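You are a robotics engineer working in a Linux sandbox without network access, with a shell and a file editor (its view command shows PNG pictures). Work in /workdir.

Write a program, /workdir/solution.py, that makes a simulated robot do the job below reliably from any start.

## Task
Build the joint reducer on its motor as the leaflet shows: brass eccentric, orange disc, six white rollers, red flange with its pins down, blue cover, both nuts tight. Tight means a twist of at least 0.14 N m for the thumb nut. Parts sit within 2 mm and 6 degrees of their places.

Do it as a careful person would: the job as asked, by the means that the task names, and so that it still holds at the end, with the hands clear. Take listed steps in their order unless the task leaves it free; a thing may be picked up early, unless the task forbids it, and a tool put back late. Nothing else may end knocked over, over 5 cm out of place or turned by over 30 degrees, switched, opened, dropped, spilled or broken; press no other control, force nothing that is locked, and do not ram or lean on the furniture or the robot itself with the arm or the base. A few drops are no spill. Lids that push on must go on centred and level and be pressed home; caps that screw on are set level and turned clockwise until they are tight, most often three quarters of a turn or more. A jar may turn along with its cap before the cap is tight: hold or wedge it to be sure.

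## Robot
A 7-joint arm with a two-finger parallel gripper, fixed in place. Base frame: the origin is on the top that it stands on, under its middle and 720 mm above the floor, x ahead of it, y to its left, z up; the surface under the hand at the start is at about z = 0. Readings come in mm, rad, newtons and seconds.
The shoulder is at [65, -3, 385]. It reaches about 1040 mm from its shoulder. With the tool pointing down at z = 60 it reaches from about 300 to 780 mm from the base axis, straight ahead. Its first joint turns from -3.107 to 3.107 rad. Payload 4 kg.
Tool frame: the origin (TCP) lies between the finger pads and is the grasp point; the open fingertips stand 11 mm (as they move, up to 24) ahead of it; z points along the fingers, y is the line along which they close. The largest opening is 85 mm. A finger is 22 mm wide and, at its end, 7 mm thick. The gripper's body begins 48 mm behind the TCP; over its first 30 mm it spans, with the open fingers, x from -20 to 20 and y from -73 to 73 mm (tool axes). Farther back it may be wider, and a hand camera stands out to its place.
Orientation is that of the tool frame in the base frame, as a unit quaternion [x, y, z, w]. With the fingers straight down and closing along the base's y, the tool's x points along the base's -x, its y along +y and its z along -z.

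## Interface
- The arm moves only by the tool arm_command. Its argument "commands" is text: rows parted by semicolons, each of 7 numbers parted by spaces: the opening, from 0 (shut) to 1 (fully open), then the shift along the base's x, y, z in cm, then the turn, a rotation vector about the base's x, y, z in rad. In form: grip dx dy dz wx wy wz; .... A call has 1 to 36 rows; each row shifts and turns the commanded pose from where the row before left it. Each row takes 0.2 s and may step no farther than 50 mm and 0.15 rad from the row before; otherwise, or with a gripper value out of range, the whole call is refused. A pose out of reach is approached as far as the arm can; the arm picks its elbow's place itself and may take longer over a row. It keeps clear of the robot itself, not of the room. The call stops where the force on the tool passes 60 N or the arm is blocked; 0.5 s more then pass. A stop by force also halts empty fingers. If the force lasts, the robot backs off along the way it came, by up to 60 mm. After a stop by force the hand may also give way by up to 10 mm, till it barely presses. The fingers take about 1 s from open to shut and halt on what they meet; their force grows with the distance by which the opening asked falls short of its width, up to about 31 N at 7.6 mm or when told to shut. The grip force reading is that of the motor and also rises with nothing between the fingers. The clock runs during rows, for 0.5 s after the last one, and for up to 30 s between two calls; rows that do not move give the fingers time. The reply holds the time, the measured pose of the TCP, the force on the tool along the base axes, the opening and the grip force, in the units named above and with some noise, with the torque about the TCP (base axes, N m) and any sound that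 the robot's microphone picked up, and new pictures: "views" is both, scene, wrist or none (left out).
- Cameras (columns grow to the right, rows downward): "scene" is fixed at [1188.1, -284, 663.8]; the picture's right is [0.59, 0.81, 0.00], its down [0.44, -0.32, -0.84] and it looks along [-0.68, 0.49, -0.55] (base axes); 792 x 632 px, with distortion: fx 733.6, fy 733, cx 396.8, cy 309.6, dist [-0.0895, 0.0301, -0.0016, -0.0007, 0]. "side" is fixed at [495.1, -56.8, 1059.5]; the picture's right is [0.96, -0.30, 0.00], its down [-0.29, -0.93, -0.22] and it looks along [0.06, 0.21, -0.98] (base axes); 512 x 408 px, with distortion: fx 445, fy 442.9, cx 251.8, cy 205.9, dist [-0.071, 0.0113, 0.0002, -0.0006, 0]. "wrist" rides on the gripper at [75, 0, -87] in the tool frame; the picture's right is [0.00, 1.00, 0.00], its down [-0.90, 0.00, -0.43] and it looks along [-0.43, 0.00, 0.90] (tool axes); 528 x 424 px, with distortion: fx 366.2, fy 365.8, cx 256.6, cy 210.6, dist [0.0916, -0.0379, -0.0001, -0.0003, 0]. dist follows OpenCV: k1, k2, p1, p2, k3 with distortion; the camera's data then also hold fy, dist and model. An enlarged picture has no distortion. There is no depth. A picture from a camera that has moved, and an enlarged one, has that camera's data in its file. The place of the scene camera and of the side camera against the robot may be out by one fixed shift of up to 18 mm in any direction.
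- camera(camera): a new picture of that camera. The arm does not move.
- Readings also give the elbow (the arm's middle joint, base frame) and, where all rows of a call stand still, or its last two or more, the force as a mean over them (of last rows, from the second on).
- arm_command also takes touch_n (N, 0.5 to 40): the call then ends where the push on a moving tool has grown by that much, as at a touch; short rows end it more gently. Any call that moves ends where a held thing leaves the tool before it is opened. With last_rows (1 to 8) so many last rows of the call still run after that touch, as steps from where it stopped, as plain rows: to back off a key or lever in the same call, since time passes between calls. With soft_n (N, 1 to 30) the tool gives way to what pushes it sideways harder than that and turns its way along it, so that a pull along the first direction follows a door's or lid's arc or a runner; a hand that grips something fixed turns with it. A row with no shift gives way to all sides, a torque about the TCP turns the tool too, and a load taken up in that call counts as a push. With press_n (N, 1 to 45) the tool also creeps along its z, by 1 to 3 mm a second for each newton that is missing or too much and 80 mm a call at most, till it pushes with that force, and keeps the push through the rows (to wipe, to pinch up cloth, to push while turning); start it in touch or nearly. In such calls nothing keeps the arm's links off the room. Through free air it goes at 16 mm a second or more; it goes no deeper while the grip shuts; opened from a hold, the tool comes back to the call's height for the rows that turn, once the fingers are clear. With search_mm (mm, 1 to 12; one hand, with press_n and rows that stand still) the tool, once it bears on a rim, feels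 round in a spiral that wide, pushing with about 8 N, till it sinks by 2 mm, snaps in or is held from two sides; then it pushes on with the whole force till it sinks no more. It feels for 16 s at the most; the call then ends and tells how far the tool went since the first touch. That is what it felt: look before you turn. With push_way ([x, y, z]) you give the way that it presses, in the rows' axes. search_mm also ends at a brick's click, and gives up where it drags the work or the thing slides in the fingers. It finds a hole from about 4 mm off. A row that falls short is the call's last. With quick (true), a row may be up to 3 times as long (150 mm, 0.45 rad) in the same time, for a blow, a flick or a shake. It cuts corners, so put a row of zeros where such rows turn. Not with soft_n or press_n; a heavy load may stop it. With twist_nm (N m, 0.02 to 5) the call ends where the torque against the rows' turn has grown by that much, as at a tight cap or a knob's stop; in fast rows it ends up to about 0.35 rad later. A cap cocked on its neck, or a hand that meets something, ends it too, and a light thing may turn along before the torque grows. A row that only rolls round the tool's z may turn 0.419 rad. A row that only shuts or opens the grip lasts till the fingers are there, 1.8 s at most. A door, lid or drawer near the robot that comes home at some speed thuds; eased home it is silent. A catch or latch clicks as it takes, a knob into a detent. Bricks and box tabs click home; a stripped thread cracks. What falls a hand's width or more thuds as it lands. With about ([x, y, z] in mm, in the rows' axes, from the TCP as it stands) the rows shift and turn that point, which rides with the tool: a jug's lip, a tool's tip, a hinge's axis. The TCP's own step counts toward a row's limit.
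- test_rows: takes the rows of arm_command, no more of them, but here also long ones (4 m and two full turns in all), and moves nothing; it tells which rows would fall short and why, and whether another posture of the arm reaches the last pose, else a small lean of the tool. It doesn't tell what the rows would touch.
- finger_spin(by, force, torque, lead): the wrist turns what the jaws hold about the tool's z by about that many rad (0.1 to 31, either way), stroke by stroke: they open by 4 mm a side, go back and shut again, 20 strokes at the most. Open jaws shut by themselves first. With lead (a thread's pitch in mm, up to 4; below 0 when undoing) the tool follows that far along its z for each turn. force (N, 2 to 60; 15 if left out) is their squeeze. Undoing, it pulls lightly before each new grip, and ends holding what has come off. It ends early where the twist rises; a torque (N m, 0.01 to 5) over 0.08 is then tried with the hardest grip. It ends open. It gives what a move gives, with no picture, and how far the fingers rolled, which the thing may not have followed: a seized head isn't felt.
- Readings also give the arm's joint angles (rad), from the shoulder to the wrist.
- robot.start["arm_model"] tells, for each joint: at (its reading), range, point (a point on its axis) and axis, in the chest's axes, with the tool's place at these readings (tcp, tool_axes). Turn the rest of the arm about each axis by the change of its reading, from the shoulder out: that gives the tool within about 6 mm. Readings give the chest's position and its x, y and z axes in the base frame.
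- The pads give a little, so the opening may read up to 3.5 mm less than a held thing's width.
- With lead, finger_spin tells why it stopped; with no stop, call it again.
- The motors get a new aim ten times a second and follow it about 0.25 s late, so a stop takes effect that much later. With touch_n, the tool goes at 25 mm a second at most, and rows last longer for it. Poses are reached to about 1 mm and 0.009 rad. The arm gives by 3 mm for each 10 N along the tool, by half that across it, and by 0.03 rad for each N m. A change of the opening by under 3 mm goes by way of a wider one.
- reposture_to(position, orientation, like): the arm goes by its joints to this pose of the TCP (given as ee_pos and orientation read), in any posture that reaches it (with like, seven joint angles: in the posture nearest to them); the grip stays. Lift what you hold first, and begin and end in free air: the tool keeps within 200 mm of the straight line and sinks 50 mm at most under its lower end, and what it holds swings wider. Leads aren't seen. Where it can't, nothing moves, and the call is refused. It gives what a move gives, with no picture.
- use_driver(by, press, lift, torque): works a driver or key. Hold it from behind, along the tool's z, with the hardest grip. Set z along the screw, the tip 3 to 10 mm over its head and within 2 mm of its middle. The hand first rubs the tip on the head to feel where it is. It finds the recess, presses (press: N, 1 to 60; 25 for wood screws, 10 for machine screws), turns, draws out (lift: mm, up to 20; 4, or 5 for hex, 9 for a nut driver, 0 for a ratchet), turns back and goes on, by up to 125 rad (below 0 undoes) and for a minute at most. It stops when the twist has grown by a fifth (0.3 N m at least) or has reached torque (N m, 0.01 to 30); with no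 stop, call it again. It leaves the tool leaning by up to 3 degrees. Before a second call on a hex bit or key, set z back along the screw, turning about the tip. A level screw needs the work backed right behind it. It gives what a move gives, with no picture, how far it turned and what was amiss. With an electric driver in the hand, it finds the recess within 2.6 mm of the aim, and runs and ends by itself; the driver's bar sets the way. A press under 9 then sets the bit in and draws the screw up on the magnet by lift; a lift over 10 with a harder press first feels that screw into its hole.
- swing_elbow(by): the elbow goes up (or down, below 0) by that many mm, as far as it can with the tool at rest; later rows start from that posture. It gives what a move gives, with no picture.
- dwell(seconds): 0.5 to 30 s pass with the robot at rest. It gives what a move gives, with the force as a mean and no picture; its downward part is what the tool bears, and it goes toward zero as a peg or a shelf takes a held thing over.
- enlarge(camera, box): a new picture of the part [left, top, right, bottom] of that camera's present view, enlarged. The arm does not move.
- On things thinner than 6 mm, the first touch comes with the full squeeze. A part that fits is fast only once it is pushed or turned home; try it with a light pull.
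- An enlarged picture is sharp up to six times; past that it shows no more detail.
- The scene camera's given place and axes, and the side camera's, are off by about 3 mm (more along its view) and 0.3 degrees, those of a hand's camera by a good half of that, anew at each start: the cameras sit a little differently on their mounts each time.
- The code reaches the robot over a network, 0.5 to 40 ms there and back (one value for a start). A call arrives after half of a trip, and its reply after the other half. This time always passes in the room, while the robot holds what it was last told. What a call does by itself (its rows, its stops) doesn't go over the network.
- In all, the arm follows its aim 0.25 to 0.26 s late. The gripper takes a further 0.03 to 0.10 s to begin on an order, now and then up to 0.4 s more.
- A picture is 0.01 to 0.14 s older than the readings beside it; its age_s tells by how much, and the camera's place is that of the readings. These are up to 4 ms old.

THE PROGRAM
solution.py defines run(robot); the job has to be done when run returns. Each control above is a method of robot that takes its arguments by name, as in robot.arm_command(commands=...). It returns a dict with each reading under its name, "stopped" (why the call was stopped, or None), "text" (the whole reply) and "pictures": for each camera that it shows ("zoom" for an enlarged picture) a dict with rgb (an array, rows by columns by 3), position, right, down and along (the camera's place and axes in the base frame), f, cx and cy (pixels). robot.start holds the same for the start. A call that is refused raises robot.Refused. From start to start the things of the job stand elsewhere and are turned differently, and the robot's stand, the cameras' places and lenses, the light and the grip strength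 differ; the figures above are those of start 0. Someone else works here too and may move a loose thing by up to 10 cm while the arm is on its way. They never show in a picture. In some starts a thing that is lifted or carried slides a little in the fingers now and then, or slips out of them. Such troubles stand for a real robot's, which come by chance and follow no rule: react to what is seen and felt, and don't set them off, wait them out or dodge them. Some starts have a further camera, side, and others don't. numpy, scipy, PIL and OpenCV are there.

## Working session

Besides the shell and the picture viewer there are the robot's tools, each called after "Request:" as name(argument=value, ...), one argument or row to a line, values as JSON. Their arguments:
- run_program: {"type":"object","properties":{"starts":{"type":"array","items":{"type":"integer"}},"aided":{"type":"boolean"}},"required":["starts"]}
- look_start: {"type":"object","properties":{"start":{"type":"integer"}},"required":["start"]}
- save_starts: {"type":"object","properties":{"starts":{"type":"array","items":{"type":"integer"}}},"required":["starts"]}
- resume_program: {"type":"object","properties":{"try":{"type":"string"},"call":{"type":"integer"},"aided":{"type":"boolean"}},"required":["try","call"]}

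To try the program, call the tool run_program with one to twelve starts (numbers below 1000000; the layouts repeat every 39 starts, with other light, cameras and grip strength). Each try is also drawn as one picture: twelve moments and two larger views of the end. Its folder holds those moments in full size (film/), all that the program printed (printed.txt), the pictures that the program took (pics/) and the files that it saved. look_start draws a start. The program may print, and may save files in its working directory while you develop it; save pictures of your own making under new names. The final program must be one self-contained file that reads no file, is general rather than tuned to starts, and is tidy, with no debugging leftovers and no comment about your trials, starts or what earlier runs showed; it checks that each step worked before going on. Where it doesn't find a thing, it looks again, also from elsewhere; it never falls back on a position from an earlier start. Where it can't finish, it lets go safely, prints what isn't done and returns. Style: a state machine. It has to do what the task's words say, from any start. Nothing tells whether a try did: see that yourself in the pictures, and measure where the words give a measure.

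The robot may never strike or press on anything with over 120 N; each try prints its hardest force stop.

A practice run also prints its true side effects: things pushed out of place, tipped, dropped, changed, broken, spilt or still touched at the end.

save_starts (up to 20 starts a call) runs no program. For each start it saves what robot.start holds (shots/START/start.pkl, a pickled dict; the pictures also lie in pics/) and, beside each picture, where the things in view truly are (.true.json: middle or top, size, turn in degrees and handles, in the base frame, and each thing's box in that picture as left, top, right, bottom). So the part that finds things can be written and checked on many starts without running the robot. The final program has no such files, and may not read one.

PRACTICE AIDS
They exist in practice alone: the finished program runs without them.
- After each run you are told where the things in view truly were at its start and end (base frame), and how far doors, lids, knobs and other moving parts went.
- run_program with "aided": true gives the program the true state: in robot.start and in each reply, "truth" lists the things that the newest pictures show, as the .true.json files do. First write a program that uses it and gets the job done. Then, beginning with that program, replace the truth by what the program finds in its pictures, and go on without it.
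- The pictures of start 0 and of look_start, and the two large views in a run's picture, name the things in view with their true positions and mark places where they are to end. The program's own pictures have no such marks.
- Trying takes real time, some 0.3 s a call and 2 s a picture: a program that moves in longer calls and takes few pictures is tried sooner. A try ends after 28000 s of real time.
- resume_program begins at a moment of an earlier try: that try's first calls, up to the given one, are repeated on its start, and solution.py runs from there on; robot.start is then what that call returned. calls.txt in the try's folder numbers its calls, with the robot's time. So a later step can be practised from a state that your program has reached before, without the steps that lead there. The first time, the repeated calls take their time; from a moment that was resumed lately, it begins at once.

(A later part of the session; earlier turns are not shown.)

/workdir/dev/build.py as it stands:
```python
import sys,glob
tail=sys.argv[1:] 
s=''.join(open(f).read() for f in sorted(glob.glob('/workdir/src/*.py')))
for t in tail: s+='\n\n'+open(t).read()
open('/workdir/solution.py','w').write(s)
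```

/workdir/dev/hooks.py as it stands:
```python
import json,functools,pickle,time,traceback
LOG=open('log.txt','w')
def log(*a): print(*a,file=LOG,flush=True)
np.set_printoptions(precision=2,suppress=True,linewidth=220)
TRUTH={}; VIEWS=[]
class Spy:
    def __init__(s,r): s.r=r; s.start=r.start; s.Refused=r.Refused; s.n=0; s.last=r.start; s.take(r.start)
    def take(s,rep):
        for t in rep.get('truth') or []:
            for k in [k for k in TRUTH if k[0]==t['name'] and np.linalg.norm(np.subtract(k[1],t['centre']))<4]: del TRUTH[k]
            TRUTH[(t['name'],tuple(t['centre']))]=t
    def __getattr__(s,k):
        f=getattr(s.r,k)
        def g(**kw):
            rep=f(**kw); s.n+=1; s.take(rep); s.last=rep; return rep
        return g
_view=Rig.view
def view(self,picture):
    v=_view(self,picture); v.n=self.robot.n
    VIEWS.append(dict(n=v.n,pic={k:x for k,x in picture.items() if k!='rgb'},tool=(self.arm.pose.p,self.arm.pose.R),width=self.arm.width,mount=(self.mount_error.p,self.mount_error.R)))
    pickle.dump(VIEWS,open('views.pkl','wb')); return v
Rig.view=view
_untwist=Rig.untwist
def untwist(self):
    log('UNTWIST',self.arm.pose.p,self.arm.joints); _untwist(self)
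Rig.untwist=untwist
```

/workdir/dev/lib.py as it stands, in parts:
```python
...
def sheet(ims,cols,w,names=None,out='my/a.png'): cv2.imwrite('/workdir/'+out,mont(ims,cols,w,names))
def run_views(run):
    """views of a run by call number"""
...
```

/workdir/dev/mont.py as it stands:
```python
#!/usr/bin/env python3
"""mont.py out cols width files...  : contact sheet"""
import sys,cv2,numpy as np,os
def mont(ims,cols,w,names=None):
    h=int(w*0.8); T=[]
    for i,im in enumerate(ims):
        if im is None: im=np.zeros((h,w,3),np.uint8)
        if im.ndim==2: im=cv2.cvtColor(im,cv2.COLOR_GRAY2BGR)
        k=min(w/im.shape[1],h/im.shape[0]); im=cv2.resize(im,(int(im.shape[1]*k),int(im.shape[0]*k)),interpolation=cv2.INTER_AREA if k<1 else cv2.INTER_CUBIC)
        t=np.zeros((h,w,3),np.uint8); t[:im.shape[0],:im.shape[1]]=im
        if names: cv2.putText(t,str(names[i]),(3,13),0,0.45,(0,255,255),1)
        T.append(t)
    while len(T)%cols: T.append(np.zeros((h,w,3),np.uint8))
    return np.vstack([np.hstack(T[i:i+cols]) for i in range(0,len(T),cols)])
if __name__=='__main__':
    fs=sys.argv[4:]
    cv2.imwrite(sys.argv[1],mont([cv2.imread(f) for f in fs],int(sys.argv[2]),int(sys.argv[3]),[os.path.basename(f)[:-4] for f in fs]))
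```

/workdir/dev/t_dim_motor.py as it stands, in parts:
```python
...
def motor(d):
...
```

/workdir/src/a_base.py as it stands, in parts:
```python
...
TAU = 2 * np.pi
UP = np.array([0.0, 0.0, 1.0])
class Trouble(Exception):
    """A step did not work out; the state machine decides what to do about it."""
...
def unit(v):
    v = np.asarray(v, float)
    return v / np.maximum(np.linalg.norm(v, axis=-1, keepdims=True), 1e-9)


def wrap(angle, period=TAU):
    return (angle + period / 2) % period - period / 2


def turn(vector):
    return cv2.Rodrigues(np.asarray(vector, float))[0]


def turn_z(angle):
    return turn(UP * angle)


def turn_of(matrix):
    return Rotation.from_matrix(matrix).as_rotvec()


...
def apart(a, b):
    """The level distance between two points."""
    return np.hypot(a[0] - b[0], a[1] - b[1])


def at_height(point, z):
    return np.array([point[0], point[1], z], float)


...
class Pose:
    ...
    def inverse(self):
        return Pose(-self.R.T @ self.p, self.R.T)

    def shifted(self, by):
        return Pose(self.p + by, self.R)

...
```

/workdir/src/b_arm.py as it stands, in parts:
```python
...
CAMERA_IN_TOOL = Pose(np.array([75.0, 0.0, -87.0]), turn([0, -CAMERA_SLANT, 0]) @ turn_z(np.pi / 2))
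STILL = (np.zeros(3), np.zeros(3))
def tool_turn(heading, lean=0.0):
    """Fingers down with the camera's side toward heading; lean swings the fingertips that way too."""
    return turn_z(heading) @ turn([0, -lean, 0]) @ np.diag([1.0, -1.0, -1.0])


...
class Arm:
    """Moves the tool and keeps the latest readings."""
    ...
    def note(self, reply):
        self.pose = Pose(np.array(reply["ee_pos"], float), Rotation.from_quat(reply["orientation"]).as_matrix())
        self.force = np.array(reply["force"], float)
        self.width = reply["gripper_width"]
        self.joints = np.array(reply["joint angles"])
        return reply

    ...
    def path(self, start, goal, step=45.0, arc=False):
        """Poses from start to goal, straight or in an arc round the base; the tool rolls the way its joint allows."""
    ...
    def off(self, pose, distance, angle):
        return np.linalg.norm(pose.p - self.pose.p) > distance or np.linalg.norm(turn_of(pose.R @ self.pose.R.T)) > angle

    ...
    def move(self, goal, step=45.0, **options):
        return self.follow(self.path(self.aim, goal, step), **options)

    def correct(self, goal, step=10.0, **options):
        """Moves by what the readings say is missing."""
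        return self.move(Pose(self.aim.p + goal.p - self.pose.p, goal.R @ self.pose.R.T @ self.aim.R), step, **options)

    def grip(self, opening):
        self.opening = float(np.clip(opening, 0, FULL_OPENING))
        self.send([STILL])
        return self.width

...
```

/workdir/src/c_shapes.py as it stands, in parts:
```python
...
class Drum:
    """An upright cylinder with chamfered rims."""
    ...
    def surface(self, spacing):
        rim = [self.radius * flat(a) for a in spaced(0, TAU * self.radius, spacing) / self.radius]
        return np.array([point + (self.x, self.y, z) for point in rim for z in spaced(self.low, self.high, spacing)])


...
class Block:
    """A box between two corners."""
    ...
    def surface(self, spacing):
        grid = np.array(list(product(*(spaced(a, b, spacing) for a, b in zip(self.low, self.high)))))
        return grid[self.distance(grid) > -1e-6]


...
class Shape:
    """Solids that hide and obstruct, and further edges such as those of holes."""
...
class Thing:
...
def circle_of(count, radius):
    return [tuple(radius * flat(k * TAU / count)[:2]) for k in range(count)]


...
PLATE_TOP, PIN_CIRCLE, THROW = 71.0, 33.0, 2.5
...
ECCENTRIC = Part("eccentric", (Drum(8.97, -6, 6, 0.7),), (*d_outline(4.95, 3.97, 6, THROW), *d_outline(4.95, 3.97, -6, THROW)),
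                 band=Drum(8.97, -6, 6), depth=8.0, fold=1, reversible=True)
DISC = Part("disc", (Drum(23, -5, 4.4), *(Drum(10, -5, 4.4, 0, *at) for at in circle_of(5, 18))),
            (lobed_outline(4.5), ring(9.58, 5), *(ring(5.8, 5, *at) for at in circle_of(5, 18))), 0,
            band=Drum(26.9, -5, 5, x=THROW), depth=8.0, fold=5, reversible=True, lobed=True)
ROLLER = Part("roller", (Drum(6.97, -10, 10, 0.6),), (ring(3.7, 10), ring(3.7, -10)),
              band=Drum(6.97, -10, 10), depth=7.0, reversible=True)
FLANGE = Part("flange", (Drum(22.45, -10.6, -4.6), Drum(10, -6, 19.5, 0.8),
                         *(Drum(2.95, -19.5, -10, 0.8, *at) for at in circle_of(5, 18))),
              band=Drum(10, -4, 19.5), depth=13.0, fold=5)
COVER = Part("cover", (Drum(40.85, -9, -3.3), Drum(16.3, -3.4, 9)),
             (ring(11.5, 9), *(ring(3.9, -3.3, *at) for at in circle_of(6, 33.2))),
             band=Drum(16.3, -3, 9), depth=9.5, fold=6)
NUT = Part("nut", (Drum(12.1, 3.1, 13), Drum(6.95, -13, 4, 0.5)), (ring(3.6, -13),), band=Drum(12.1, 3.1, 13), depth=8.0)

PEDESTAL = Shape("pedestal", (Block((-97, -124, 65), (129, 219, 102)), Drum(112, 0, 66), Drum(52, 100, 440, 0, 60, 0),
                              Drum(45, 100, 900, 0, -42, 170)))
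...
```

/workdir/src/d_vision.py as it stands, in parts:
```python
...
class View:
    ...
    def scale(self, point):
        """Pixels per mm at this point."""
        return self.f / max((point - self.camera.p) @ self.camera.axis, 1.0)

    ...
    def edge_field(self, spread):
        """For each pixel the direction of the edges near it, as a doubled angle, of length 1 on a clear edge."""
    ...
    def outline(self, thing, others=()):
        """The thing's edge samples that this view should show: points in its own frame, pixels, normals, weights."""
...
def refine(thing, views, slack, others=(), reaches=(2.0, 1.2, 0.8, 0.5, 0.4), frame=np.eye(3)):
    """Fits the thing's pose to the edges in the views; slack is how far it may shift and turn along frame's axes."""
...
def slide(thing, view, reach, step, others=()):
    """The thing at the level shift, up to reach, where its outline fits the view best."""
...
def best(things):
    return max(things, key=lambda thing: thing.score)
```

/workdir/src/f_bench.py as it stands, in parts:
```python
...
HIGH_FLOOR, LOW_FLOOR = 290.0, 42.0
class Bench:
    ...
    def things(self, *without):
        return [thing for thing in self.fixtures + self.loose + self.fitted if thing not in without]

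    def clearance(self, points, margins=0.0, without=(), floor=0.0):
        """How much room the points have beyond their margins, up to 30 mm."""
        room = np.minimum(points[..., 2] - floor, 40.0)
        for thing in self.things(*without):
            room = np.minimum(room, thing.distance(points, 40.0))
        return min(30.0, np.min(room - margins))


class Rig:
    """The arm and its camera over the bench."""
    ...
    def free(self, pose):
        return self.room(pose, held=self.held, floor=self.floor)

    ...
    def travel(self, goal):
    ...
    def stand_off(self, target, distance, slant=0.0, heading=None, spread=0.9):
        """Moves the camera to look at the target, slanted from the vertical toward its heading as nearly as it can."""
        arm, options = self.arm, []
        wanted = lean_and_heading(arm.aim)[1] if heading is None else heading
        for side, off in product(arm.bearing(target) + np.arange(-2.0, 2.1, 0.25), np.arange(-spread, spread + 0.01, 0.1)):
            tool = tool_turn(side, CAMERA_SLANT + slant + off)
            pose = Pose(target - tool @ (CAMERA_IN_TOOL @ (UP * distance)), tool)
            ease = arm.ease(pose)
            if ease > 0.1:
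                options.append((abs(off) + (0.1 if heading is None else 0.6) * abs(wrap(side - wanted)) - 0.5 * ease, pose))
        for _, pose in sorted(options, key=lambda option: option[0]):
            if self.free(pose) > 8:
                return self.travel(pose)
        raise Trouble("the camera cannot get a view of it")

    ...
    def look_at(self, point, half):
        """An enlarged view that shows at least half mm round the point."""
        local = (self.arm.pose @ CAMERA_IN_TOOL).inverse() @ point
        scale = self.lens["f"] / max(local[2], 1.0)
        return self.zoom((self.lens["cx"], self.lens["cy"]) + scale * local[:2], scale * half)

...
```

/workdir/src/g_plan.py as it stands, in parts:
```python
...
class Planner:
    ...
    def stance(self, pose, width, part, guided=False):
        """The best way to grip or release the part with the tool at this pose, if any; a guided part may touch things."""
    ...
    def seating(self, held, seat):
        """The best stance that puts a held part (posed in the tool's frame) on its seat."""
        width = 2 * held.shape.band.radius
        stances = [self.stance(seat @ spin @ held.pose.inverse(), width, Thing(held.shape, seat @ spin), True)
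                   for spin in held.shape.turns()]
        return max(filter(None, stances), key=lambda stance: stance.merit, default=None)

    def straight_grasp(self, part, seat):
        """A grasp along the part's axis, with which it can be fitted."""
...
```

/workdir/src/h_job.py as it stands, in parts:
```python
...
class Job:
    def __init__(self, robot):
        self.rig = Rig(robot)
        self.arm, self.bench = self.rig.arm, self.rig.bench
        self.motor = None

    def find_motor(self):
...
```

```bash
cd /workdir && python3 - <<'E'
s=open('src/c_shapes.py').read()
s=s.replace('''PEDESTAL = Shape(''','''LEAFLET_SLOPE = np.radians(63)
LEAFLET = Shape("leaflet", (Block((-210, 0, -135), (210, 297, 0)),))
PEG_BOARD = Shape("peg board", (Block((-58, -70, 0), (58, 70, 9)),))
DISC_HOLDER = Shape("disc holder", (Block((-38, -70, 0), (38, 70, 9)),))
CLUTTER = Shape("clutter", (Drum(16, 0, 35),))
PEDESTAL = Shape(''')
open('src/c_shapes.py','w').write(s)
s=open('src/f_bench.py').read()
s=s.replace('''            if self.free(pose) > 8:
                return self.travel(pose)''','''            sight = np.linspace(target, pose @ CAMERA_IN_TOOL.p, 40)
            if self.free(pose) > 8 and self.bench.clearance(sight[4:]) > 3:
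                return self.travel(pose)''')
open('src/f_bench.py','w').write(s)
s=open('src/h_job.py').read()
s=s.replace("        self.motor = None\n","        self.planner = Planner(self.rig)\n        self.motor = None\n")
s+='''
    def seat(self, shape, x, y, z):
        return self.motor.pose @ Pose(np.array([x, y, PLATE_TOP + z]))

    def inspect(self, part):
        rig, views, seen = self.rig, [], part
        others = self.bench.things(part)
        for slant in (-0.9, 0.0):
            try:
                rig.stand_off(part.pose.p, 170 + part.shape.size, slant, spread=0.2 if slant else 0.9)
            except Trouble:
                continue
            views.append(rig.look_at(part.pose.p, part.shape.size + 10))
        spins = np.arange(0, TAU / part.shape.fold, 0.25)
        seen = best(refine(slide(Thing(part.shape, part.pose @ Pose(np.zeros(3), turn_z(spin))), views[-1], 5, 0.7, others),
                           views, (2, 2, 2, 0, 0, 0.2 * (part.shape.fold < 24)), others) for spin in spins)
        part.pose, part.score = seen.pose, seen.score
        return views

    def approach(self, goal):
        arm = self.arm
        way = arm.aim.p - goal.p
        for rest in (14.0, 0.0):
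            stop = goal.shifted(unit(way) * min(rest, np.linalg.norm(way)))
            if arm.correct(stop, 5.0, touch_n=6):
                raise Trouble("the hand met something")
        for _ in range(2):
            if arm.off(goal, 0.6, 0.012):
                arm.correct(goal, touch_n=6)

    def pick(self, part, stance):
        rig, arm = self.rig, self.arm
        arm.grip(stance.opening)
        rig.travel(stance.hover)
        self.approach(stance.pose)
        width = arm.grip(0)
        held = arm.pose.inverse() @ part.pose
        if not part.shape.lobed:
            held = held.shifted(np.array([0, -held.p[1], 0]))
        rig.held = Thing(part.shape, held)
        self.bench.loose.remove(part)
        arm.move(stance.hover, 15.0)

    def feel_held(self):
        rig, arm = self.rig, self.arm
        thing = Thing(rig.held.shape, arm.pose @ rig.held.pose)
        view = rig.look_at(thing.pose.p, thing.shape.size + 4)
        seen = refine(thing, [view], (1.0, 0.5, 0.3, 0.005, 0.01, 0.03 * (thing.shape.fold < 24)), frame=arm.pose.R)
        rig.held = Thing(thing.shape, arm.pose.inverse() @ seen.pose, seen.score)
        return view
'''
open('src/h_job.py','w').write(s)
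E
cat > dev/truthful.py <<'E'
def true_things(job):
    names={'brass eccentric':ECCENTRIC,'lobed disc':DISC,'ring roller':ROLLER,'output flange':FLANGE,'reducer cover':COVER,'thumb nut':NUT}
    for t in TRUTH.values():
        c=np.array(t['centre']); yaw=np.radians(t['yaw'])
        if t['name'] in names:
            sh=names[t['name']]; yaw+={ECCENTRIC:np.pi,DISC:np.pi/5}.get(sh,0)
            job.bench.loose.append(Thing(sh,Pose(c,turn_z(yaw))))
        elif 'leaflet' in t['name']:
            job.bench.fixtures.append(Thing(LEAFLET,Pose(at_height(c,0)+turn_z(yaw)@[0,-96.5,0],turn_z(yaw)@turn([LEAFLET_SLOPE,0,0]))))
        elif 'holder' in t['name']:
            job.bench.fixtures.append(Thing(PEG_BOARD if 'peg' in t['name'] else DISC_HOLDER,Pose(at_height(c,0),turn_z(yaw))))
        else: job.bench.fixtures.append(Thing(CLUTTER,Pose(at_height(c,0))))
    m=job.motor.pose
    if not any(t.shape is LEAFLET and apart(t.pose.p,m.p)<300 for t in job.bench.fixtures):
        job.bench.fixtures.append(Thing(LEAFLET,m@Pose(np.array([30,-165,0.]),turn_z(np.pi)@turn([LEAFLET_SLOPE,0,0]))))
    job.rig.floor=LOW_FLOOR
def save(name,view,things,others=()):
    k=2; im=cv2.resize(view.rgb[:,:,::-1],None,fx=k,fy=k,interpolation=cv2.INTER_CUBIC)
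    for t in things:
        for p in view.outline(t,others)[1]: cv2.circle(im,tuple(int(x) for x in np.round(((p+.5)*k-.5)*16)),14,(0,255,0),-1,cv2.LINE_AA,4)
    cv2.imwrite(name+'.jpg',im)
_send=Arm.send
def send(self,rows,**o):
    r=_send(self,rows,**o)
    if o or r: log('   send',self.robot.n,len(rows),o,r,'F',self.force,'T',np.array(self.robot.last['ft_torque']),'p',self.pose.p,'w',self.width)
    return r
Arm.send=send
E
cat > dev/x_asm.py <<'E'
def run(robot):
    robot=Spy(robot); job=Job(robot); rig,arm,bench=job.rig,job.arm,job.bench
    job.find_motor(); true_things(job); M=job.motor.pose
    log('motor',M.p,np.degrees(M.yaw),[(t.shape.name,t.pose.p) for t in bench.loose])
    steps=[(ECCENTRIC,(-THROW,0,6),19),(DISC,(-THROW,0,5),12),*[(ROLLER,(*at,10),28 if k%3 else 37.5) for k,at in enumerate(circle_of(6,33))],
           (FLANGE,(0,0,22.6),19),(COVER,(0,0,29),42),(NUT,(33,0,39),37.5),(NUT,(-33,0,39),37.5)]
    for i,(shape,at,entry) in enumerate(steps):
      try:
        seat=job.seat(shape,*at)
        part=min((t for t in bench.loose if t.shape is shape),key=lambda t:apart(t.pose.p,M.p))
        p0=part.pose; views=job.inspect(part)
        for k,v in enumerate(views): save(f'i{i:02d}_{k}',v,[part],bench.things(part))
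        log(robot.n,'== inspect',shape.name,part.pose.p-p0.p,round(np.degrees(wrap(part.pose.yaw-p0.yaw)),1),round(part.score,2))
        t=time.process_time(); st=job.planner.straight_grasp(part,seat); log('plan',round(time.process_time()-t,1),st and (st.merit,st.opening,st.hover.p-st.pose.p))
        job.pick(part,st); log('picked',arm.width,rig.held.pose.p)
        v=job.feel_held(); log('held',rig.held.pose.p,np.degrees(turn_of(rig.held.pose.R@DOWNWARD)),round(rig.held.score,2))
        st=job.planner.seating(rig.held,seat); log('seating',st.merit,st.opening,st.hover.p-st.pose.p)
        rig.travel(st.hover); h0=rig.held
        v=job.feel_held(); log('held',rig.held.pose.p,np.degrees(turn_of(rig.held.pose.R@DOWNWARD)),round(rig.held.score,2))
        save(f'h{i:02d}',v,[Thing(shape,arm.pose@rig.held.pose)])
        goal=st.pose@h0.pose@rig.held.pose.inverse()
        low=shape.surface[:,2].min()+at[2]
        above=goal.shifted(UP*(entry-low+2))
        job.approach(above); log(robot.n,'above',arm.pose.p-above.p,np.degrees(turn_of(arm.pose.R@above.R.T)))
        if shape is NUT:
            r=arm.correct(goal,2.0,touch_n=4); log('nut touch',r,arm.pose.p-goal.p)
            for _ in range(3):
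                rep=arm.note(robot.finger_spin(by=30,torque=0.2,lead=1.0)); log(robot.n,rep['text'][:700].replace('\n',' | '),arm.pose.p-goal.p)
                if rep['stopped']: break
            arm.aim=arm.pose; arm.opening=arm.width; rig.held=None
        else:
            r=arm.correct(goal.shifted(-UP*2),4.0,touch_n=8); log(robot.n,'insert',r,arm.pose.p-goal.p,arm.force)
            if arm.pose.p[2]-goal.p[2]>2:
                arm.send([STILL]*3,press_n=12,search_mm=3); log(robot.n,robot.last['text'][:600].replace('\n',' | '),arm.pose.p-goal.p); arm.aim=arm.pose
            arm.grip(st.opening); rig.held=None
        placed=Thing(shape,seat); 
        arm.move(Pose(at_height(arm.pose.p,st.hover.p[2]),arm.pose.R),15.0)
        v=rig.look_at(M@[0,0,90.],50)
        seen=refine(placed,[v],(1,1,2,0,0,.1*(shape.fold<24)),bench.things()); bench.fitted.append(placed)
        log('placed',(seat.inverse()@seen.pose).p,round(np.degrees((seat.inverse()@seen.pose).yaw),1),round(seen.score,2))
        save(f'p{i:02d}',v,[seen],bench.things(placed))
      except Exception as e:
        log(traceback.format_exc()); print('failed at',i); break
E
python3 dev/build.py dev/hooks.py dev/truthful.py dev/x_asm.py; python3 - <<'E'
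import json,glob
for s in (11,12,16,29,34,19,21,35):
    seen={}
    for f in glob.glob(f'/workdir/shots/{s}/pics/*.true.json'):
        d=json.load(open(f)); d=d if isinstance(d,list) else d.get('things',d)
        for t in d: seen[(t['name'],tuple(t['centre']))]=t
    print(s,sum(k[0] in('ring roller','thumb nut','brass eccentric','lobed disc','output flange','reducer cover') for k in seen),[k[0] for k in seen if 'leaf' in k[0]])
E
```

```text
11 12 []
12 12 []
16 12 []
29 12 ['reducer leaflet']
34 12 ['reducer leaflet']
19 12 ['mainboard leaflet']
21 12 ['reducer leaflet']
35 12 []
```

Request:
run_program(
  starts=[34,29],
  aided=true,
)

```text
start 34: the program ran to its end; ended at 72 s after 38 calls; force stops 0; side effects: none; picture: runs/012_start34/film.png
truly, at the start (base frame, mm): brass eccentric middle [417.0, 317.0, 6.0], turned 152.0 degrees; lobed disc middle [299.0, 133.0, 22.0], turned -83.0 degrees; ring roller middle [241.0, 453.0, 19.0], turned 54.0 degrees; ring roller middle [232.0, 560.0, 10.0], turned -69.0 degrees; ring roller middle [324.0, 403.0, 19.0], turned 164.0 degrees; ring roller middle [51.0, 275.0, 10.0], turned -132.0 degrees; ring roller middle [157.0, 312.0, 10.0], turned 146.0 degrees; ring roller middle [359.0, 207.0, 10.0], turned -70.0 degrees; output flange middle [409.0, 111.0, 20.0], turned -73.0 degrees; reducer cover middle [362.0, -37.0, 9.0], turned 143.0 degrees; thumb nut middle [380.0, 263.0, 13.0], turned 137.0 degrees; thumb nut middle [259.0, 509.0, 22.0], turned 76.0 degrees; reducer leaflet middle [571.0, 308.0, 133.0], turned -90.0 degrees; disc holder middle [267.0, 136.0, 11.0], turned -98.0 degrees
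truly, at the end (base frame, mm): brass eccentric middle [255.0, 272.0, 78.0], turned -91.0 degrees; lobed disc middle [299.0, 133.0, 22.0], turned -83.0 degrees; ring roller middle [241.0, 453.0, 19.0], turned 54.0 degrees; ring roller middle [232.0, 560.0, 10.0], turned -69.0 degrees; ring roller middle [324.0, 403.0, 19.0], turned 164.0 degrees; ring roller middle [51.0, 275.0, 10.0], turned -132.0 degrees; ring roller middle [157.0, 312.0, 10.0], turned 146.0 degrees; ring roller middle [359.0, 207.0, 10.0], turned -70.0 degrees; output flange middle [409.0, 111.0, 20.0], turned -73.0 degrees; reducer cover middle [362.0, -37.0, 9.0], turned 143.0 degrees; thumb nut middle [380.0, 263.0, 13.0], turned 137.0 degrees; thumb nut middle [259.0, 509.0, 22.0], turned 76.0 degrees; disc holder middle [267.0, 136.0, 11.0], turned -98.0 degrees; reducer leaflet middle [571.0, 308.0, 133.0], turned -90.0 degrees; peg holder middle [306.0, 454.0, 8.0], turned -95.0 degrees
failed at 1

start 29: the program ran to its end; ended at 176 s after 105 calls; force stops 0; side effects: none; picture: runs/012_start29/film.png
truly, at the start (base frame, mm): brass eccentric middle [473.0, -4.0, 6.0], turned -115.0 degrees; lobed disc middle [551.0, -222.0, 22.0], turned -14.0 degrees; ring roller middle [580.0, 26.0, 10.0], turned 50.0 degrees; ring roller middle [440.0, 69.0, 19.0], turned 6.0 degrees; ring roller middle [564.0, -45.0, 10.0], turned -180.0 degrees; ring roller middle [329.0, -198.0, 10.0], turned 98.0 degrees; ring roller middle [602.0, -130.0, 10.0], turned -101.0 degrees; ring roller middle [442.0, 157.0, 19.0], turned -46.0 degrees; output flange middle [401.0, -216.0, 20.0], turned 37.0 degrees; reducer cover middle [790.0, -234.0, 9.0], turned -173.0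 degrees; thumb nut middle [326.0, -1.0, 13.0], turned -34.0 degrees; thumb nut middle [397.0, -117.0, 13.0], turned -151.0 degrees; disc holder middle [538.0, -250.0, 11.0], turned -29.0 degrees; reducer leaflet middle [709.0, 94.0, 133.0], turned -45.0 degrees; peg holder middle [422.0, 84.0, 8.0], turned -61.0 degrees
truly, at the end (base frame, mm): brass eccentric middle [482.0, -122.0, 78.0], turned -49.0 degrees; lobed disc middle [481.0, -122.0, 77.0], turned -45.0 degrees; ring roller middle [580.0, 26.0, 10.0], turned 50.0 degrees; ring roller middle [440.0, 69.0, 19.0], turned 6.0 degrees; ring roller middle [458.0, -97.0, 82.0], turned -74.0 degrees; ring roller middle [329.0, -198.0, 10.0], turned 98.0 degrees; ring roller middle [449.0, -129.0, 82.0], turned 15.0 degrees; ring roller middle [442.0, 157.0, 19.0], turned -46.0 degrees; output flange middle [401.0, -216.0, 20.0], turned 37.0 degrees; reducer cover middle [790.0, -234.0, 9.0], turned -173.0 degrees; thumb nut middle [326.0, -1.0, 13.0], turned -34.0 degrees; thumb nut middle [397.0, -117.0, 13.0], turned -151.0 degrees; disc holder middle [538.0, -250.0, 11.0], turned -29.0 degrees; peg holder middle [422.0, 84.0, 8.0], turned -61.0 degrees; power connector middle [237.0, 102.0, 11.0], turned -50.0 degrees; motor connector middle [187.0, 131.0, 11.0], turned -42.0 degrees
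failed at 4
```

```bash
cd /workdir/runs && cut -c1-260 012_start34/log.txt; echo; cut -c1-260 012_start29/log.txt
```

```text
motor [255.01 274.17   0.  ] 89.94194369865997 [('eccentric', array([417., 317.,   6.])), ('disc', array([299., 133.,  22.])), ('roller', array([241., 453.,  19.])), ('roller', array([232., 560.,  10.])), ('roller', array([324., 403.,  19.])), ('roller', array
16 == inspect eccentric [-0.81 -0.35 -0.28] 1.2 0.68
plan 1.3 (1.75, 26.94, array([ 0.,  0., 54.]))
   send 19 8 {'touch_n': 6} None F [0.2 0.5 0.3] T [-0.03  0.03  0.  ] p [415.8 317.   41.1] w 26.3
   send 20 3 {'touch_n': 6} None F [-0.5  0.8  0.1] T [0. 0. 0.] p [415.7 317.1  27.7] w 26.3
   send 21 1 {'touch_n': 6} None F [0.9 0.3 0.1] T [ 0.   -0.01 -0.05] p [417.1 316.5  28. ] w 26.3
   send 22 1 {'touch_n': 6} None F [-0.2  0.3  0.2] T [0.   0.01 0.01] p [415.6 316.   27.9] w 26.3
picked 17.9 [ 0.06  0.   22.28]
held [ 0.86  0.9  22.4 ] [-0.12 -0.54  0.75] 0.72
seating 1.0505741209185582 26.94 [ 0.  0. 34.]
held [ 0.9   0.55 22.99] [-0.18  0.45  0.69] 0.54
   send 28 1 {'touch_n': 6} None F [ 1.1  0.5 -0.1] T [-0.02  0.    0.  ] p [254.6 271.5 133.4] w 17.9
   send 29 3 {'touch_n': 6} None F [ 0.7 -0.2  0.3] T [0.01 0.01 0.  ] p [254.3 270.8 121.1] w 17.9
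29 above [-0.23 -0.14  0.1 ] [-0.28  0.22  0.02]
   send 30 6 {'touch_n': 8} stopped in row 2: the force on the tool changed by as much as was asked; the commanded pose now lies on the row's line, as far along as the tool got F [-0.1 -0.4  0.5] T [-0.01 -0.02 -0.03] p [254.3 270.6 120.4] w 17.9
30 insert stopped in row 2: the force on the tool changed by as much as was asked; the commanded pose now lies on the row's line, as far along as the tool got [-0.23 -0.34 20.4 ] [-0.1 -0.4  0.5]
   send 31 3 {'press_n': 12, 'search_mm': 3} stopped in row 3: it sank and bears again, or is held from two sides; the commanded pose is now the measured one F [0.1 0.4 0.2] T [ 0.02 -0.02  0.  ] p [255.1 272.3 102.3] w 17.9
31 clock: 65.2 | ee_pos: [255.1, 272.3, 102.3] | orientation: [0.703, 0.711, -0.005, 0.001] | force: [0.1, 0.4, 0.2] | mean force: [-0.23, 0.37, 5.51] | ft_torque: [0.02, -0.02, 0.0] | gripper_width: 17.9 | gripper_force: 44.5 | joint angles: [0.649, 0.716, -0
placed [-0.32 -0.27  0.47] -0.7 0.75
38 == inspect disc [-0.15 -3.24 -0.56] 72.2 0.75
plan 0.0 None
Traceback (most recent call last):
  File "solution.py", line 1031, in run
    job.pick(part,st); log('picked',arm.width,rig.held.pose.p)
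    ~~~~~~~~^^^^^^^^^
  File "solution.py", line 940, in pick
    arm.grip(stance.opening)
             ^^^^^^^^^^^^^^
AttributeError: 'NoneType' object has no attribute 'opening'


motor [ 481.44 -121.      0.  ] 135.05415538810698 [('eccentric', array([473.,  -4.,   6.])), ('disc', array([ 551., -222.,   22.])), ('roller', array([580.,  26.,  10.])), ('roller', array([440.,  69.,  19.])), ('roller', array([564., -45.,  10.])), ('roller'
16 == inspect eccentric [-0.  -0.8 -0.7] -0.9 0.69
plan 1.1 (np.float64(1.3288801817424987), 26.94, array([ 0.,  0., 54.]))
   send 19 9 {'touch_n': 6} None F [-0.5  0.2 -0.2] T [-0.01  0.01 -0.03] p [473.8  -4.8  39.9] w 27.0
   send 20 3 {'touch_n': 6} None F [ 0.1 -0.4  0.1] T [ 0.01  0.01 -0.01] p [472.8  -5.5  27.3] w 27.7
   send 21 1 {'touch_n': 6} None F [0.4 0.2 1.1] T [ 0.05 -0.01  0.  ] p [472.5  -5.2  28.2] w 27.7
   send 22 1 {'touch_n': 6} None F [-0.3 -0.8  1.2] T [-0.04  0.02 -0.01] p [473.2  -3.8  27. ] w 27.7
picked 17.7 [ 0.62  0.   21.59]
held [ 0.62 -0.09 21.46] [  -0.48   -0.49 -121.26] 0.73
seating 1.5212516649226058 26.94 [ 0.  0. 44.]
held [ 0.67  0.83 21.5 ] [  -0.43   -0.43 -121.09] 0.75
   send 28 2 {'touch_n': 6} None F [ 0.2 -0.2  0.5] T [0.01 0.03 0.02] p [ 483.9 -122.4  133.6] w 17.7
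   send 29 3 {'touch_n': 6} None F [ 0.4 -0.6  0.4] T [-0.03  0.03 -0.01] p [ 481.6 -122.9  119.7] w 17.7
   send 30 1 {'touch_n': 6} None F [-0.3  0.7  0.2] T [ 0.03  0.02 -0.02] p [ 482.6 -122.4  119.9] w 17.7
30 above [ 0.15 -0.11  0.39] [ 0.31  0.19 -0.29]
   send 31 6 {'touch_n': 8} None F [-1.2 -0.3  7.5] T [0.05 0.07 0.03] p [ 482.7 -122.4   98.7] w 17.7
31 insert None [ 0.25 -0.11  0.19] [-1.2 -0.3  7.5]
placed [ 0.28  0.29 -0.52] 0.5 0.71
38 == inspect disc [ 2.13 -1.28 -0.25] 0.3 0.77
plan 1.1 (1.75, 62.8, array([ 0.,  0., 44.]))
   send 41 7 {'touch_n': 6} None F [ 0.2  0.  -0.1] T [-0.04  0.01 -0.04] p [ 550.2 -222.8   52.7] w 62.5
   send 42 3 {'touch_n': 6} None F [-1.  -0.2 -0.4] T [-0.02 -0.02 -0.02] p [ 551.6 -223.3   39.3] w 62.5
   send 43 1 {'touch_n': 6} None F [-0.1 -0.1 -0.9] T [-0.01 -0.06 -0.03] p [ 551.1 -222.5   38. ] w 62.5
   send 44 1 {'touch_n': 6} None F [-0.7  0.6  0.6] T [ 0.    0.02 -0.01] p [ 550.4 -222.7   39.7] w 62.5
picked 54.6 [ 2.79  0.42 18.35]
held [ 3.06  0.75 18.52] [  0.05   0.06 -36.74] 0.7
seating 1.223418259494613 62.8 [ 0.  0. 54.]
held [ 2.74  0.   18.85] [  0.3    0.04 -36.62] 0.66
   send 50 6 {'touch_n': 6} None F [0.2 0.5 0.5] T [ 0.03  0.   -0.01] p [ 481.5 -120.3  121.4] w 54.6
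   send 51 3 {'touch_n': 6} None F [ 0.1 -0.5  0.3] T [-0.04  0.01  0.01] p [ 481.6 -120.2  109.5] w 54.6
   send 52 1 {'touch_n': 6} None F [0.6 0.1 0. ] T [0.02 0.02 0.01] p [ 482.  -120.4  108.7] w 54.6
   send 53 1 {'touch_n': 6} None F [-0.8 -0.1  0.1] T [-0.03 -0.01  0.  ] p [ 481.1 -120.8  108.3] w 54.6
53 above [-0.25 -0.07 -0.55] [-0.29  0.06  0.03]
   send 54 4 {'touch_n': 8} None F [-0.4  1.2  4.9] T [ 0.15 -0.02 -0.03] p [ 480.7 -121.    95.1] w 54.6
54 insert None [-0.65 -0.27  0.25] [-0.4  1.2  4.9]
placed [-1.29  0.38  2.21] 0.4 0.78
61 == inspect roller [-0.35 -0.42 -0.04] 14.3 0.58
plan 1.7 (1.75, 22.939999999999998, array([ 0.,  0., 54.]))
   send 64 9 {'touch_n': 6} None F [-0.7 -0.1  0.1] T [-0.02  0.   -0.03] p [563.5 -44.8  49.1] w 23.0
   send 65 3 {'touch_n': 6} None F [-0.1  0.2  0.7] T [ 0.   -0.02  0.02] p [563.3 -45.6  38. ] w 23.0
   send 66 1 {'touch_n': 6} None F [-0.7  0.  -1.3] T [-0.05  0.02  0.  ] p [563.5 -45.8  36.7] w 23.0
picked 13.6 [-0.35  0.   26.64]
held [ 0.01 -0.6  26.8 ] [ 0.17 -0.23 29.98] 0.36
seating 1.7335382474511203 22.939999999999998 [ 0.  0. 54.]
held [ 0.65  0.27 26.9 ] [ 0.14 -0.36 29.98] 0.42
   send 72 1 {'touch_n': 6} None F [-0.3  0.1  0. ] T [ 0.01 -0.01  0.01] p [457.6 -97.9 161.5] w 13.6
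   send 73 3 {'touch_n': 6} None F [ 0.5  0.  -0.9] T [0. 0. 0.] p [458.  -97.2 146.2] w 13.6
   send 74 1 {'touch_n': 6} None F [-0.3  0.7  0. ] T [-0.04 -0.02  0.  ] p [457.8 -96.7 149. ] w 13.6
   send 75 1 {'touch_n': 6} None F [-0.2 -0.2  0. ] T [-0.03 -0.03  0.  ] p [458.  -97.5 146.3] w 13.6
75 above [ 0.42 -0.52 -1.1 ] [ 0.21  0.07 -0.16]
   send 76 11 {'touch_n': 8} stopped in row 11: the force on the tool changed by as much as was asked; the commanded pose now lies on the row's line, as far along as the tool got F [-0.1 -0.2  0.2] T [ 0.01 -0.01  0.01] p [457.6 -97.2 108.5] w 13.6
76 insert stopped in row 11: the force on the tool changed by as much as was asked; the commanded pose now lies on the row's line, as far along as the tool got [ 0.02 -0.22  0.6 ] [-0.1 -0.2  0.2]
placed [-0.37 -0.06  0.32] 0.0 0.69
83 == inspect roller [ 0.04 -0.7   0.19] 0.0 0.59
plan 2.0 (1.75, 22.939999999999998, array([ 0.,  0., 54.]))
   send 86 8 {'touch_n': 6} None F [ 0.6 -0.3  0.5] T [-0.01  0.02 -0.01] p [ 600.1 -130.8   50.7] w 22.4
   send 87 3 {'touch_n': 6} None F [ 0.2 -0.6  0.1] T [ 0.02 -0.03  0.01] p [ 603.4 -130.9   37.4] w 22.4
   send 88 1 {'touch_n': 6} None F [-0.5  0.2  0.4] T [ 0.01 -0.03 -0.02] p [ 602.1 -130.5   36.8] w 22.4
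picked 13.2 [ 0.12  0.   26.61]
held [ 0.23 -0.77 26.77] [ 0.58 -0.11 -0.03] 0.36
seating 1.6879360313190124 22.939999999999998 [ 0.  0. 44.]
held [ 0.19  0.56 26.87] [ 0.53 -0.06 -0.03] 0.37
   send 94 1 {'touch_n': 6} None F [ 0.2  0.1 -0.5] T [-0.03 -0.03 -0.03] p [ 450.8 -130.   152.3] w 13.2
   send 95 3 {'touch_n': 6} None F [ 0.8 -0.9 -0.5] T [-0.02 -0.01  0.  ] p [ 449.  -129.3  137.3] w 13.2
   send 96 1 {'touch_n': 6} None F [ 0.3 -0.1 -0.1] T [ 0.02 -0.01 -0.01] p [ 449.1 -129.1  138.5] w 13.2
   send 97 1 {'touch_n': 6} None F [-0.3 -0.3  0.9] T [-0.01  0.    0.01] p [ 448.6 -128.4  136.9] w 13.2
97 above [-0.55  0.45 -0.97] [ 0.05  0.14 -0.09]
   send 98 8 {'touch_n': 8} None F [-0.9  1.6  5.8] T [0.   0.02 0.02] p [ 449.  -129.   108.9] w 13.2
98 insert None [-0.15 -0.15  1.03] [-0.9  1.6  5.8]
placed [ 0.37  0.75 -0.02] 0.0 0.6
105 == inspect roller [2.44 1.53 0.7 ] 0.0 0.31
plan 0.0 None
Traceback (most recent call last):
  File "solution.py", line 1031, in run
    job.pick(part,st); log('picked',arm.width,rig.held.pose.p)
    ~~~~~~~~^^^^^^^^^
  File "solution.py", line 940, in pick
    arm.grip(stance.opening)
             ^^^^^^^^^^^^^^
AttributeError: 'NoneType' object has no attribute 'opening'
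```

```bash
cd /workdir && python3 dev/mont.py my/a.png 5 390 runs/012_start29/{h00,h01,h02,h03,p01,p03,i02_0,i02_1,i04_0,i04_1}.jpg; python3 - <<'E'
import sys; sys.path.insert(0,'/workdir/dev')
import pickle,numpy as np
exec(''.join(open(f).read() for f in ['/workdir/src/a_base.py','/workdir/src/b_arm.py']))
np.set_printoptions(precision=2,suppress=True,linewidth=200)
for run in ['012_start29','012_start34']:
  R=pickle.load(open(f'/workdir/runs/{run}/views.pkl','rb'))
  for r in R[:14]:
    p=r['pic']; cam=Pose(np.array(p['position']),np.column_stack([p['right'],p['down'],p['along']]))
    d=Pose(*r['tool']).inverse()@cam@CAMERA_IN_TOOL.inverse()
    print(r['n'],d.p,np.degrees(turn_of(d.R)),p.get('age_s'))
  print(p)
E
```

```text
2 [ 0.49  0.46 -0.35] [ 0.06 -0.03 -0.03] 0.118
3 [ 0.23  0.73 -0.48] [ 0.06 -0.04  0.09] 0.087
5 [ 0.78  0.37 -0.42] [ 0.05 -0.07  0.02] 0.112
6 [ 0.72  0.12 -0.66] [0.1  0.06 0.06] 0.113
8 [-0.44  0.8  -0.3 ] [ 0.08 -0.01 -0.01] 0.096
9 [-0.58  0.94 -0.2 ] [ 0.08 -0.01  0.19] 0.094
11 [ 0.63 -1.2  -0.44] [ 0.03  0.   -0.11] 0.087
12 [ 0.91 -1.69 -0.19] [ 0.03 -0.04 -0.04] 0.087
14 [ 0.77  0.85 -0.14] [-0.03 -0.13 -0.11] 0.103
16 [ 0.8  -0.47  0.09] [-0.04 -0.06  0.  ] 0.102
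25 [ 0.86  0.01 -0.49] [ 0.04 -0.08 -0.12] 0.098
27 [ 0.62  0.93 -0.01] [ 0.04 -0.01 -0.04] 0.099
34 [ 0.42  0.73 -0.07] [ 0.1  -0.03 -0.03] 0.111
36 [ 0.53  1.15 -0.44] [ 0.06  0.04 -0.06] 0.1
{'position': array([ 698.1, -172.5,  149.1]), 'right': array([ 0.32, -0.95, -0.  ]), 'down': array([-0.59, -0.2 ,  0.78]), 'along': array([-0.74, -0.25, -0.62]), 'f': 1110.5, 'cx': 258.3, 'cy': 235.2, 'age_s': 0.1}
2 [-0.49  0.49 -0.66] [ 0.11  0.11 -0.06] 0.044
3 [-0.59  0.94 -0.58] [ 0.18  0.14 -0.18] 0.024
5 [-0.86  0.65 -0.15] [ 0.08  0.06 -0.05] 0.031
6 [-0.87  0.68 -0.55] [ 0.05  0.15 -0.06] 0.024
8 [-0.23 -0.97 -0.14] [-0.1  -0.   -0.02] 0.016
9 [-0.13 -1.27 -0.04] [-0.06  0.01  0.13] 0.038
11 [ 0.74  0.54 -0.45] [ 0.09 -0.04 -0.06] 0.043
12 [ 0.82  0.37 -0.54] [ 0.08 -0.03 -0.2 ] 0.032
14 [ 0.71  0.55 -0.82] [ 0.   -0.19 -0.04] 0.015
16 [ 0.41  0.89 -0.23] [ 0.13 -0.04  0.02] 0.042
25 [0.55 0.78 0.01] [ 0.12 -0.1  -0.05] 0.033
27 [-0.5   0.27 -0.24] [-0.08  0.18 -0.06] 0.02
34 [-0.94  0.24  0.03] [-0.04  0.13 -0.02] 0.042
36 [-0.73  0.34  0.37] [ 0.05  0.16 -0.03] 0.029
{'position': array([308.9, 287.9, 145.1]), 'right': array([ 1.  , -0.06, -0.  ]), 'down': array([-0.04, -0.62,  0.78]), 'along': array([-0.05, -0.78, -0.62]), 'f': 1098.2, 'cx': 264.1, 'cy': 211.2, 'age_s': 0.029}
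```

View /workdir/my/a.png

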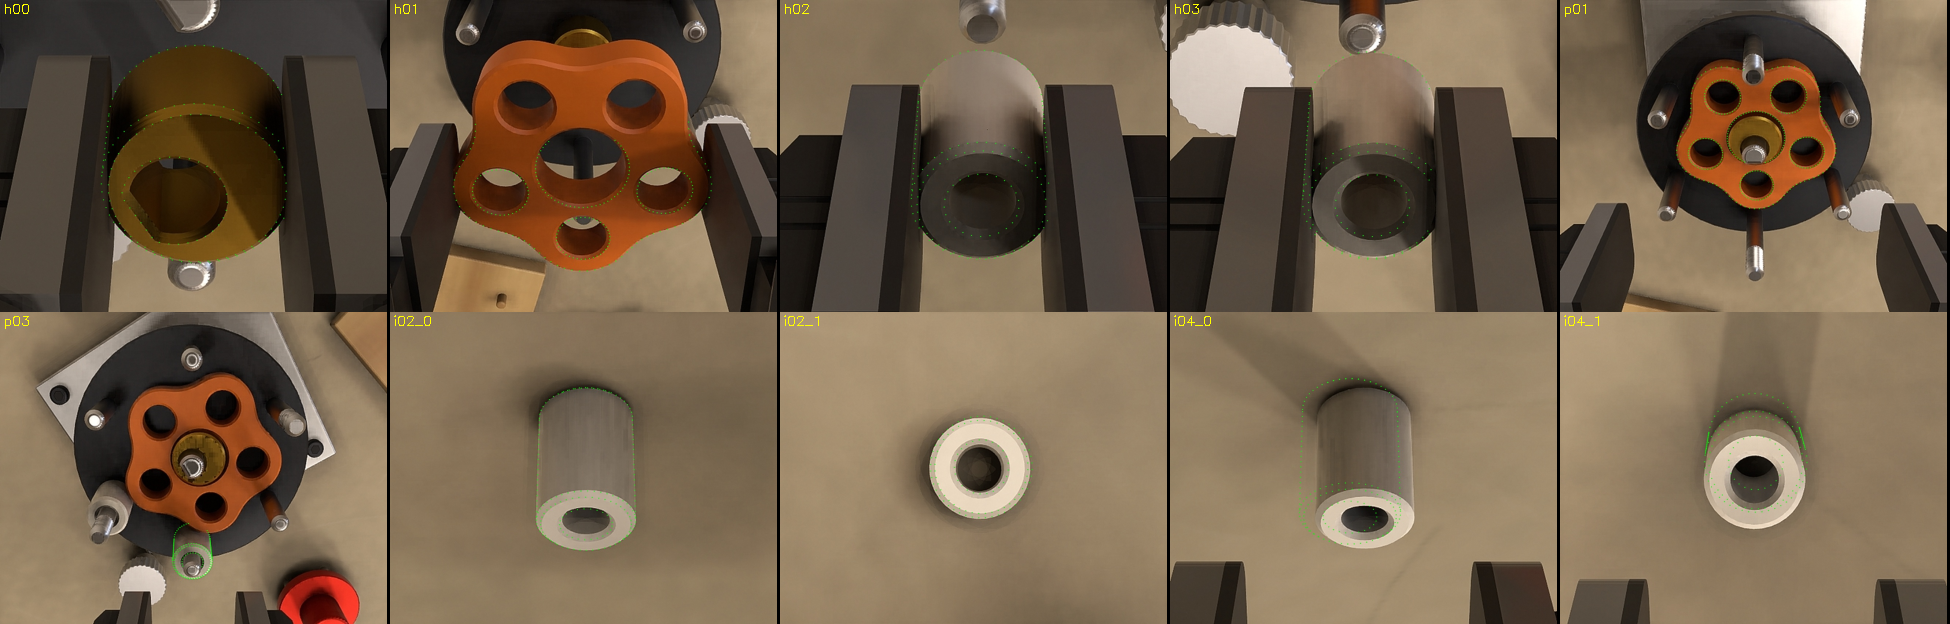

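```bash
cd /workdir && cat > dev/x_settle.py <<'E'
def run(robot):
    robot=Spy(robot); rig=Rig(robot); arm=rig.arm
    rig.floor=0
    g=Pose(np.array([480,0,330.]),tool_turn(0.3)); rig.travel(g)
    def watch(tag):
        out=[arm.pose.p-arm.aim.p]
        for _ in range(6):
            arm.note(robot.dwell(seconds=0.5)); out.append(arm.pose.p-arm.aim.p)
        log(tag,' '.join(str(np.round(x,1)) for x in out))
    watch('travel')
    for d,step,o in [((0,0,-40),5,dict(touch_n=6)),((0,0,-14),5,dict(touch_n=6)),((1,0,0),5,{}),((1,0,0),5,{}),((0,1,0),5,{}),((0,1,0),5,{}),((0,-1,0),5,{}),((0,0,-2),5,{}),((0,0,-2),5,{}),((0,0,-10),2,{}),((0,0,-10),2,{}),((0,0,80),45,{}),((0,100,0),45,{}),((0,0,-40),10,{}),((0,0,-20),2,{})]:
        arm.move(arm.aim.shifted(np.array(d,float)),step,**o); watch(str(d)+str(step))
E
python3 dev/build.py dev/hooks.py dev/x_settle.py
python3 - <<'E'
import sys; sys.path.insert(0,'/workdir/dev')
from lib import *
V=run_views('012_start29'); ns=V.ns[-2:]; print(ns)
for c in ([580,26,10],):
    t=Thing(ROLLER,Pose(np.array(c,float)))
    for n in ns:
        s=slide(t,V[n],5,.7); print(n,s.pose.p,s.score, V[n].grain, V[n].scale(t.pose.p))
        s=refine(t,[V[n]],(2,2,0,0,0,0)); print(n,s.pose.p,s.score)
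f=V[ns[1]].edge_field(0); f2=V[ns[1]].edge_field(3)
sheet([np.uint8(np.clip(np.hypot(x[...,0],x[...,1])*200,0,255)) for x in (f,f2,V[ns[0]].edge_field(0))],3,528)
E
```

```text
[103, 105]
103 [580.  26.  10.] 0.0 0.0025 1744.4
103 [580.  26.  10.] 0.0
105 [580.  26.  10.] 0.0 0.0025 14.256215719043555
105 [580.  26.  10.] 0.0
```

Request:
run_program(
  starts=[29],
)

```text
start 29: the program ran to its end; ended at 122 s after 112 calls; force stops 0; side effects: none; picture: runs/013_start29/film.png
truly, at the start (base frame, mm): brass eccentric middle [473.0, -4.0, 6.0], turned -115.0 degrees; lobed disc middle [551.0, -222.0, 22.0], turned -14.0 degrees; ring roller middle [580.0, 26.0, 10.0], turned 50.0 degrees; ring roller middle [440.0, 69.0, 19.0], turned 6.0 degrees; ring roller middle [564.0, -45.0, 10.0], turned -180.0 degrees; ring roller middle [329.0, -198.0, 10.0], turned 98.0 degrees; ring roller middle [602.0, -130.0, 10.0], turned -101.0 degrees; ring roller middle [442.0, 157.0, 19.0], turned -46.0 degrees; output flange middle [401.0, -216.0, 20.0], turned 37.0 degrees; reducer cover middle [790.0, -234.0, 9.0], turned -173.0 degrees; thumb nut middle [326.0, -1.0, 13.0], turned -34.0 degrees; thumb nut middle [397.0, -117.0, 13.0], turned -151.0 degrees; disc holder middle [538.0, -250.0, 11.0], turned -29.0 degrees; reducer leaflet middle [709.0, 94.0, 133.0], turned -45.0 degrees; peg holder middle [422.0, 84.0, 8.0], turned -61.0 degrees
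truly, at the end (base frame, mm): brass eccentric middle [473.0, -4.0, 6.0], turned -115.0 degrees; lobed disc middle [551.0, -222.0, 22.0], turned -14.0 degrees; ring roller middle [580.0, 26.0, 10.0], turned 50.0 degrees; ring roller middle [440.0, 69.0, 19.0], turned 6.0 degrees; ring roller middle [564.0, -45.0, 10.0], turned -180.0 degrees; ring roller middle [329.0, -198.0, 10.0], turned 98.0 degrees; ring roller middle [602.0, -130.0, 10.0], turned -101.0 degrees; ring roller middle [442.0, 157.0, 19.0], turned -46.0 degrees; output flange middle [401.0, -216.0, 20.0], turned 37.0 degrees; reducer cover middle [790.0, -234.0, 9.0], turned -173.0 degrees; thumb nut middle [326.0, -1.0, 13.0], turned -34.0 degrees; thumb nut middle [397.0, -117.0, 13.0], turned -151.0 degrees; peg holder middle [422.0, 84.0, 8.0], turned -61.0 degrees; reducer leaflet middle [709.0, 94.0, 133.0], turned -45.0 degrees; plug-in relay middle [251.0, 187.0, 17.0], turned -39.0 degrees; power connector middle [237.0, 102.0, 11.0], turned -50.0 degrees
```

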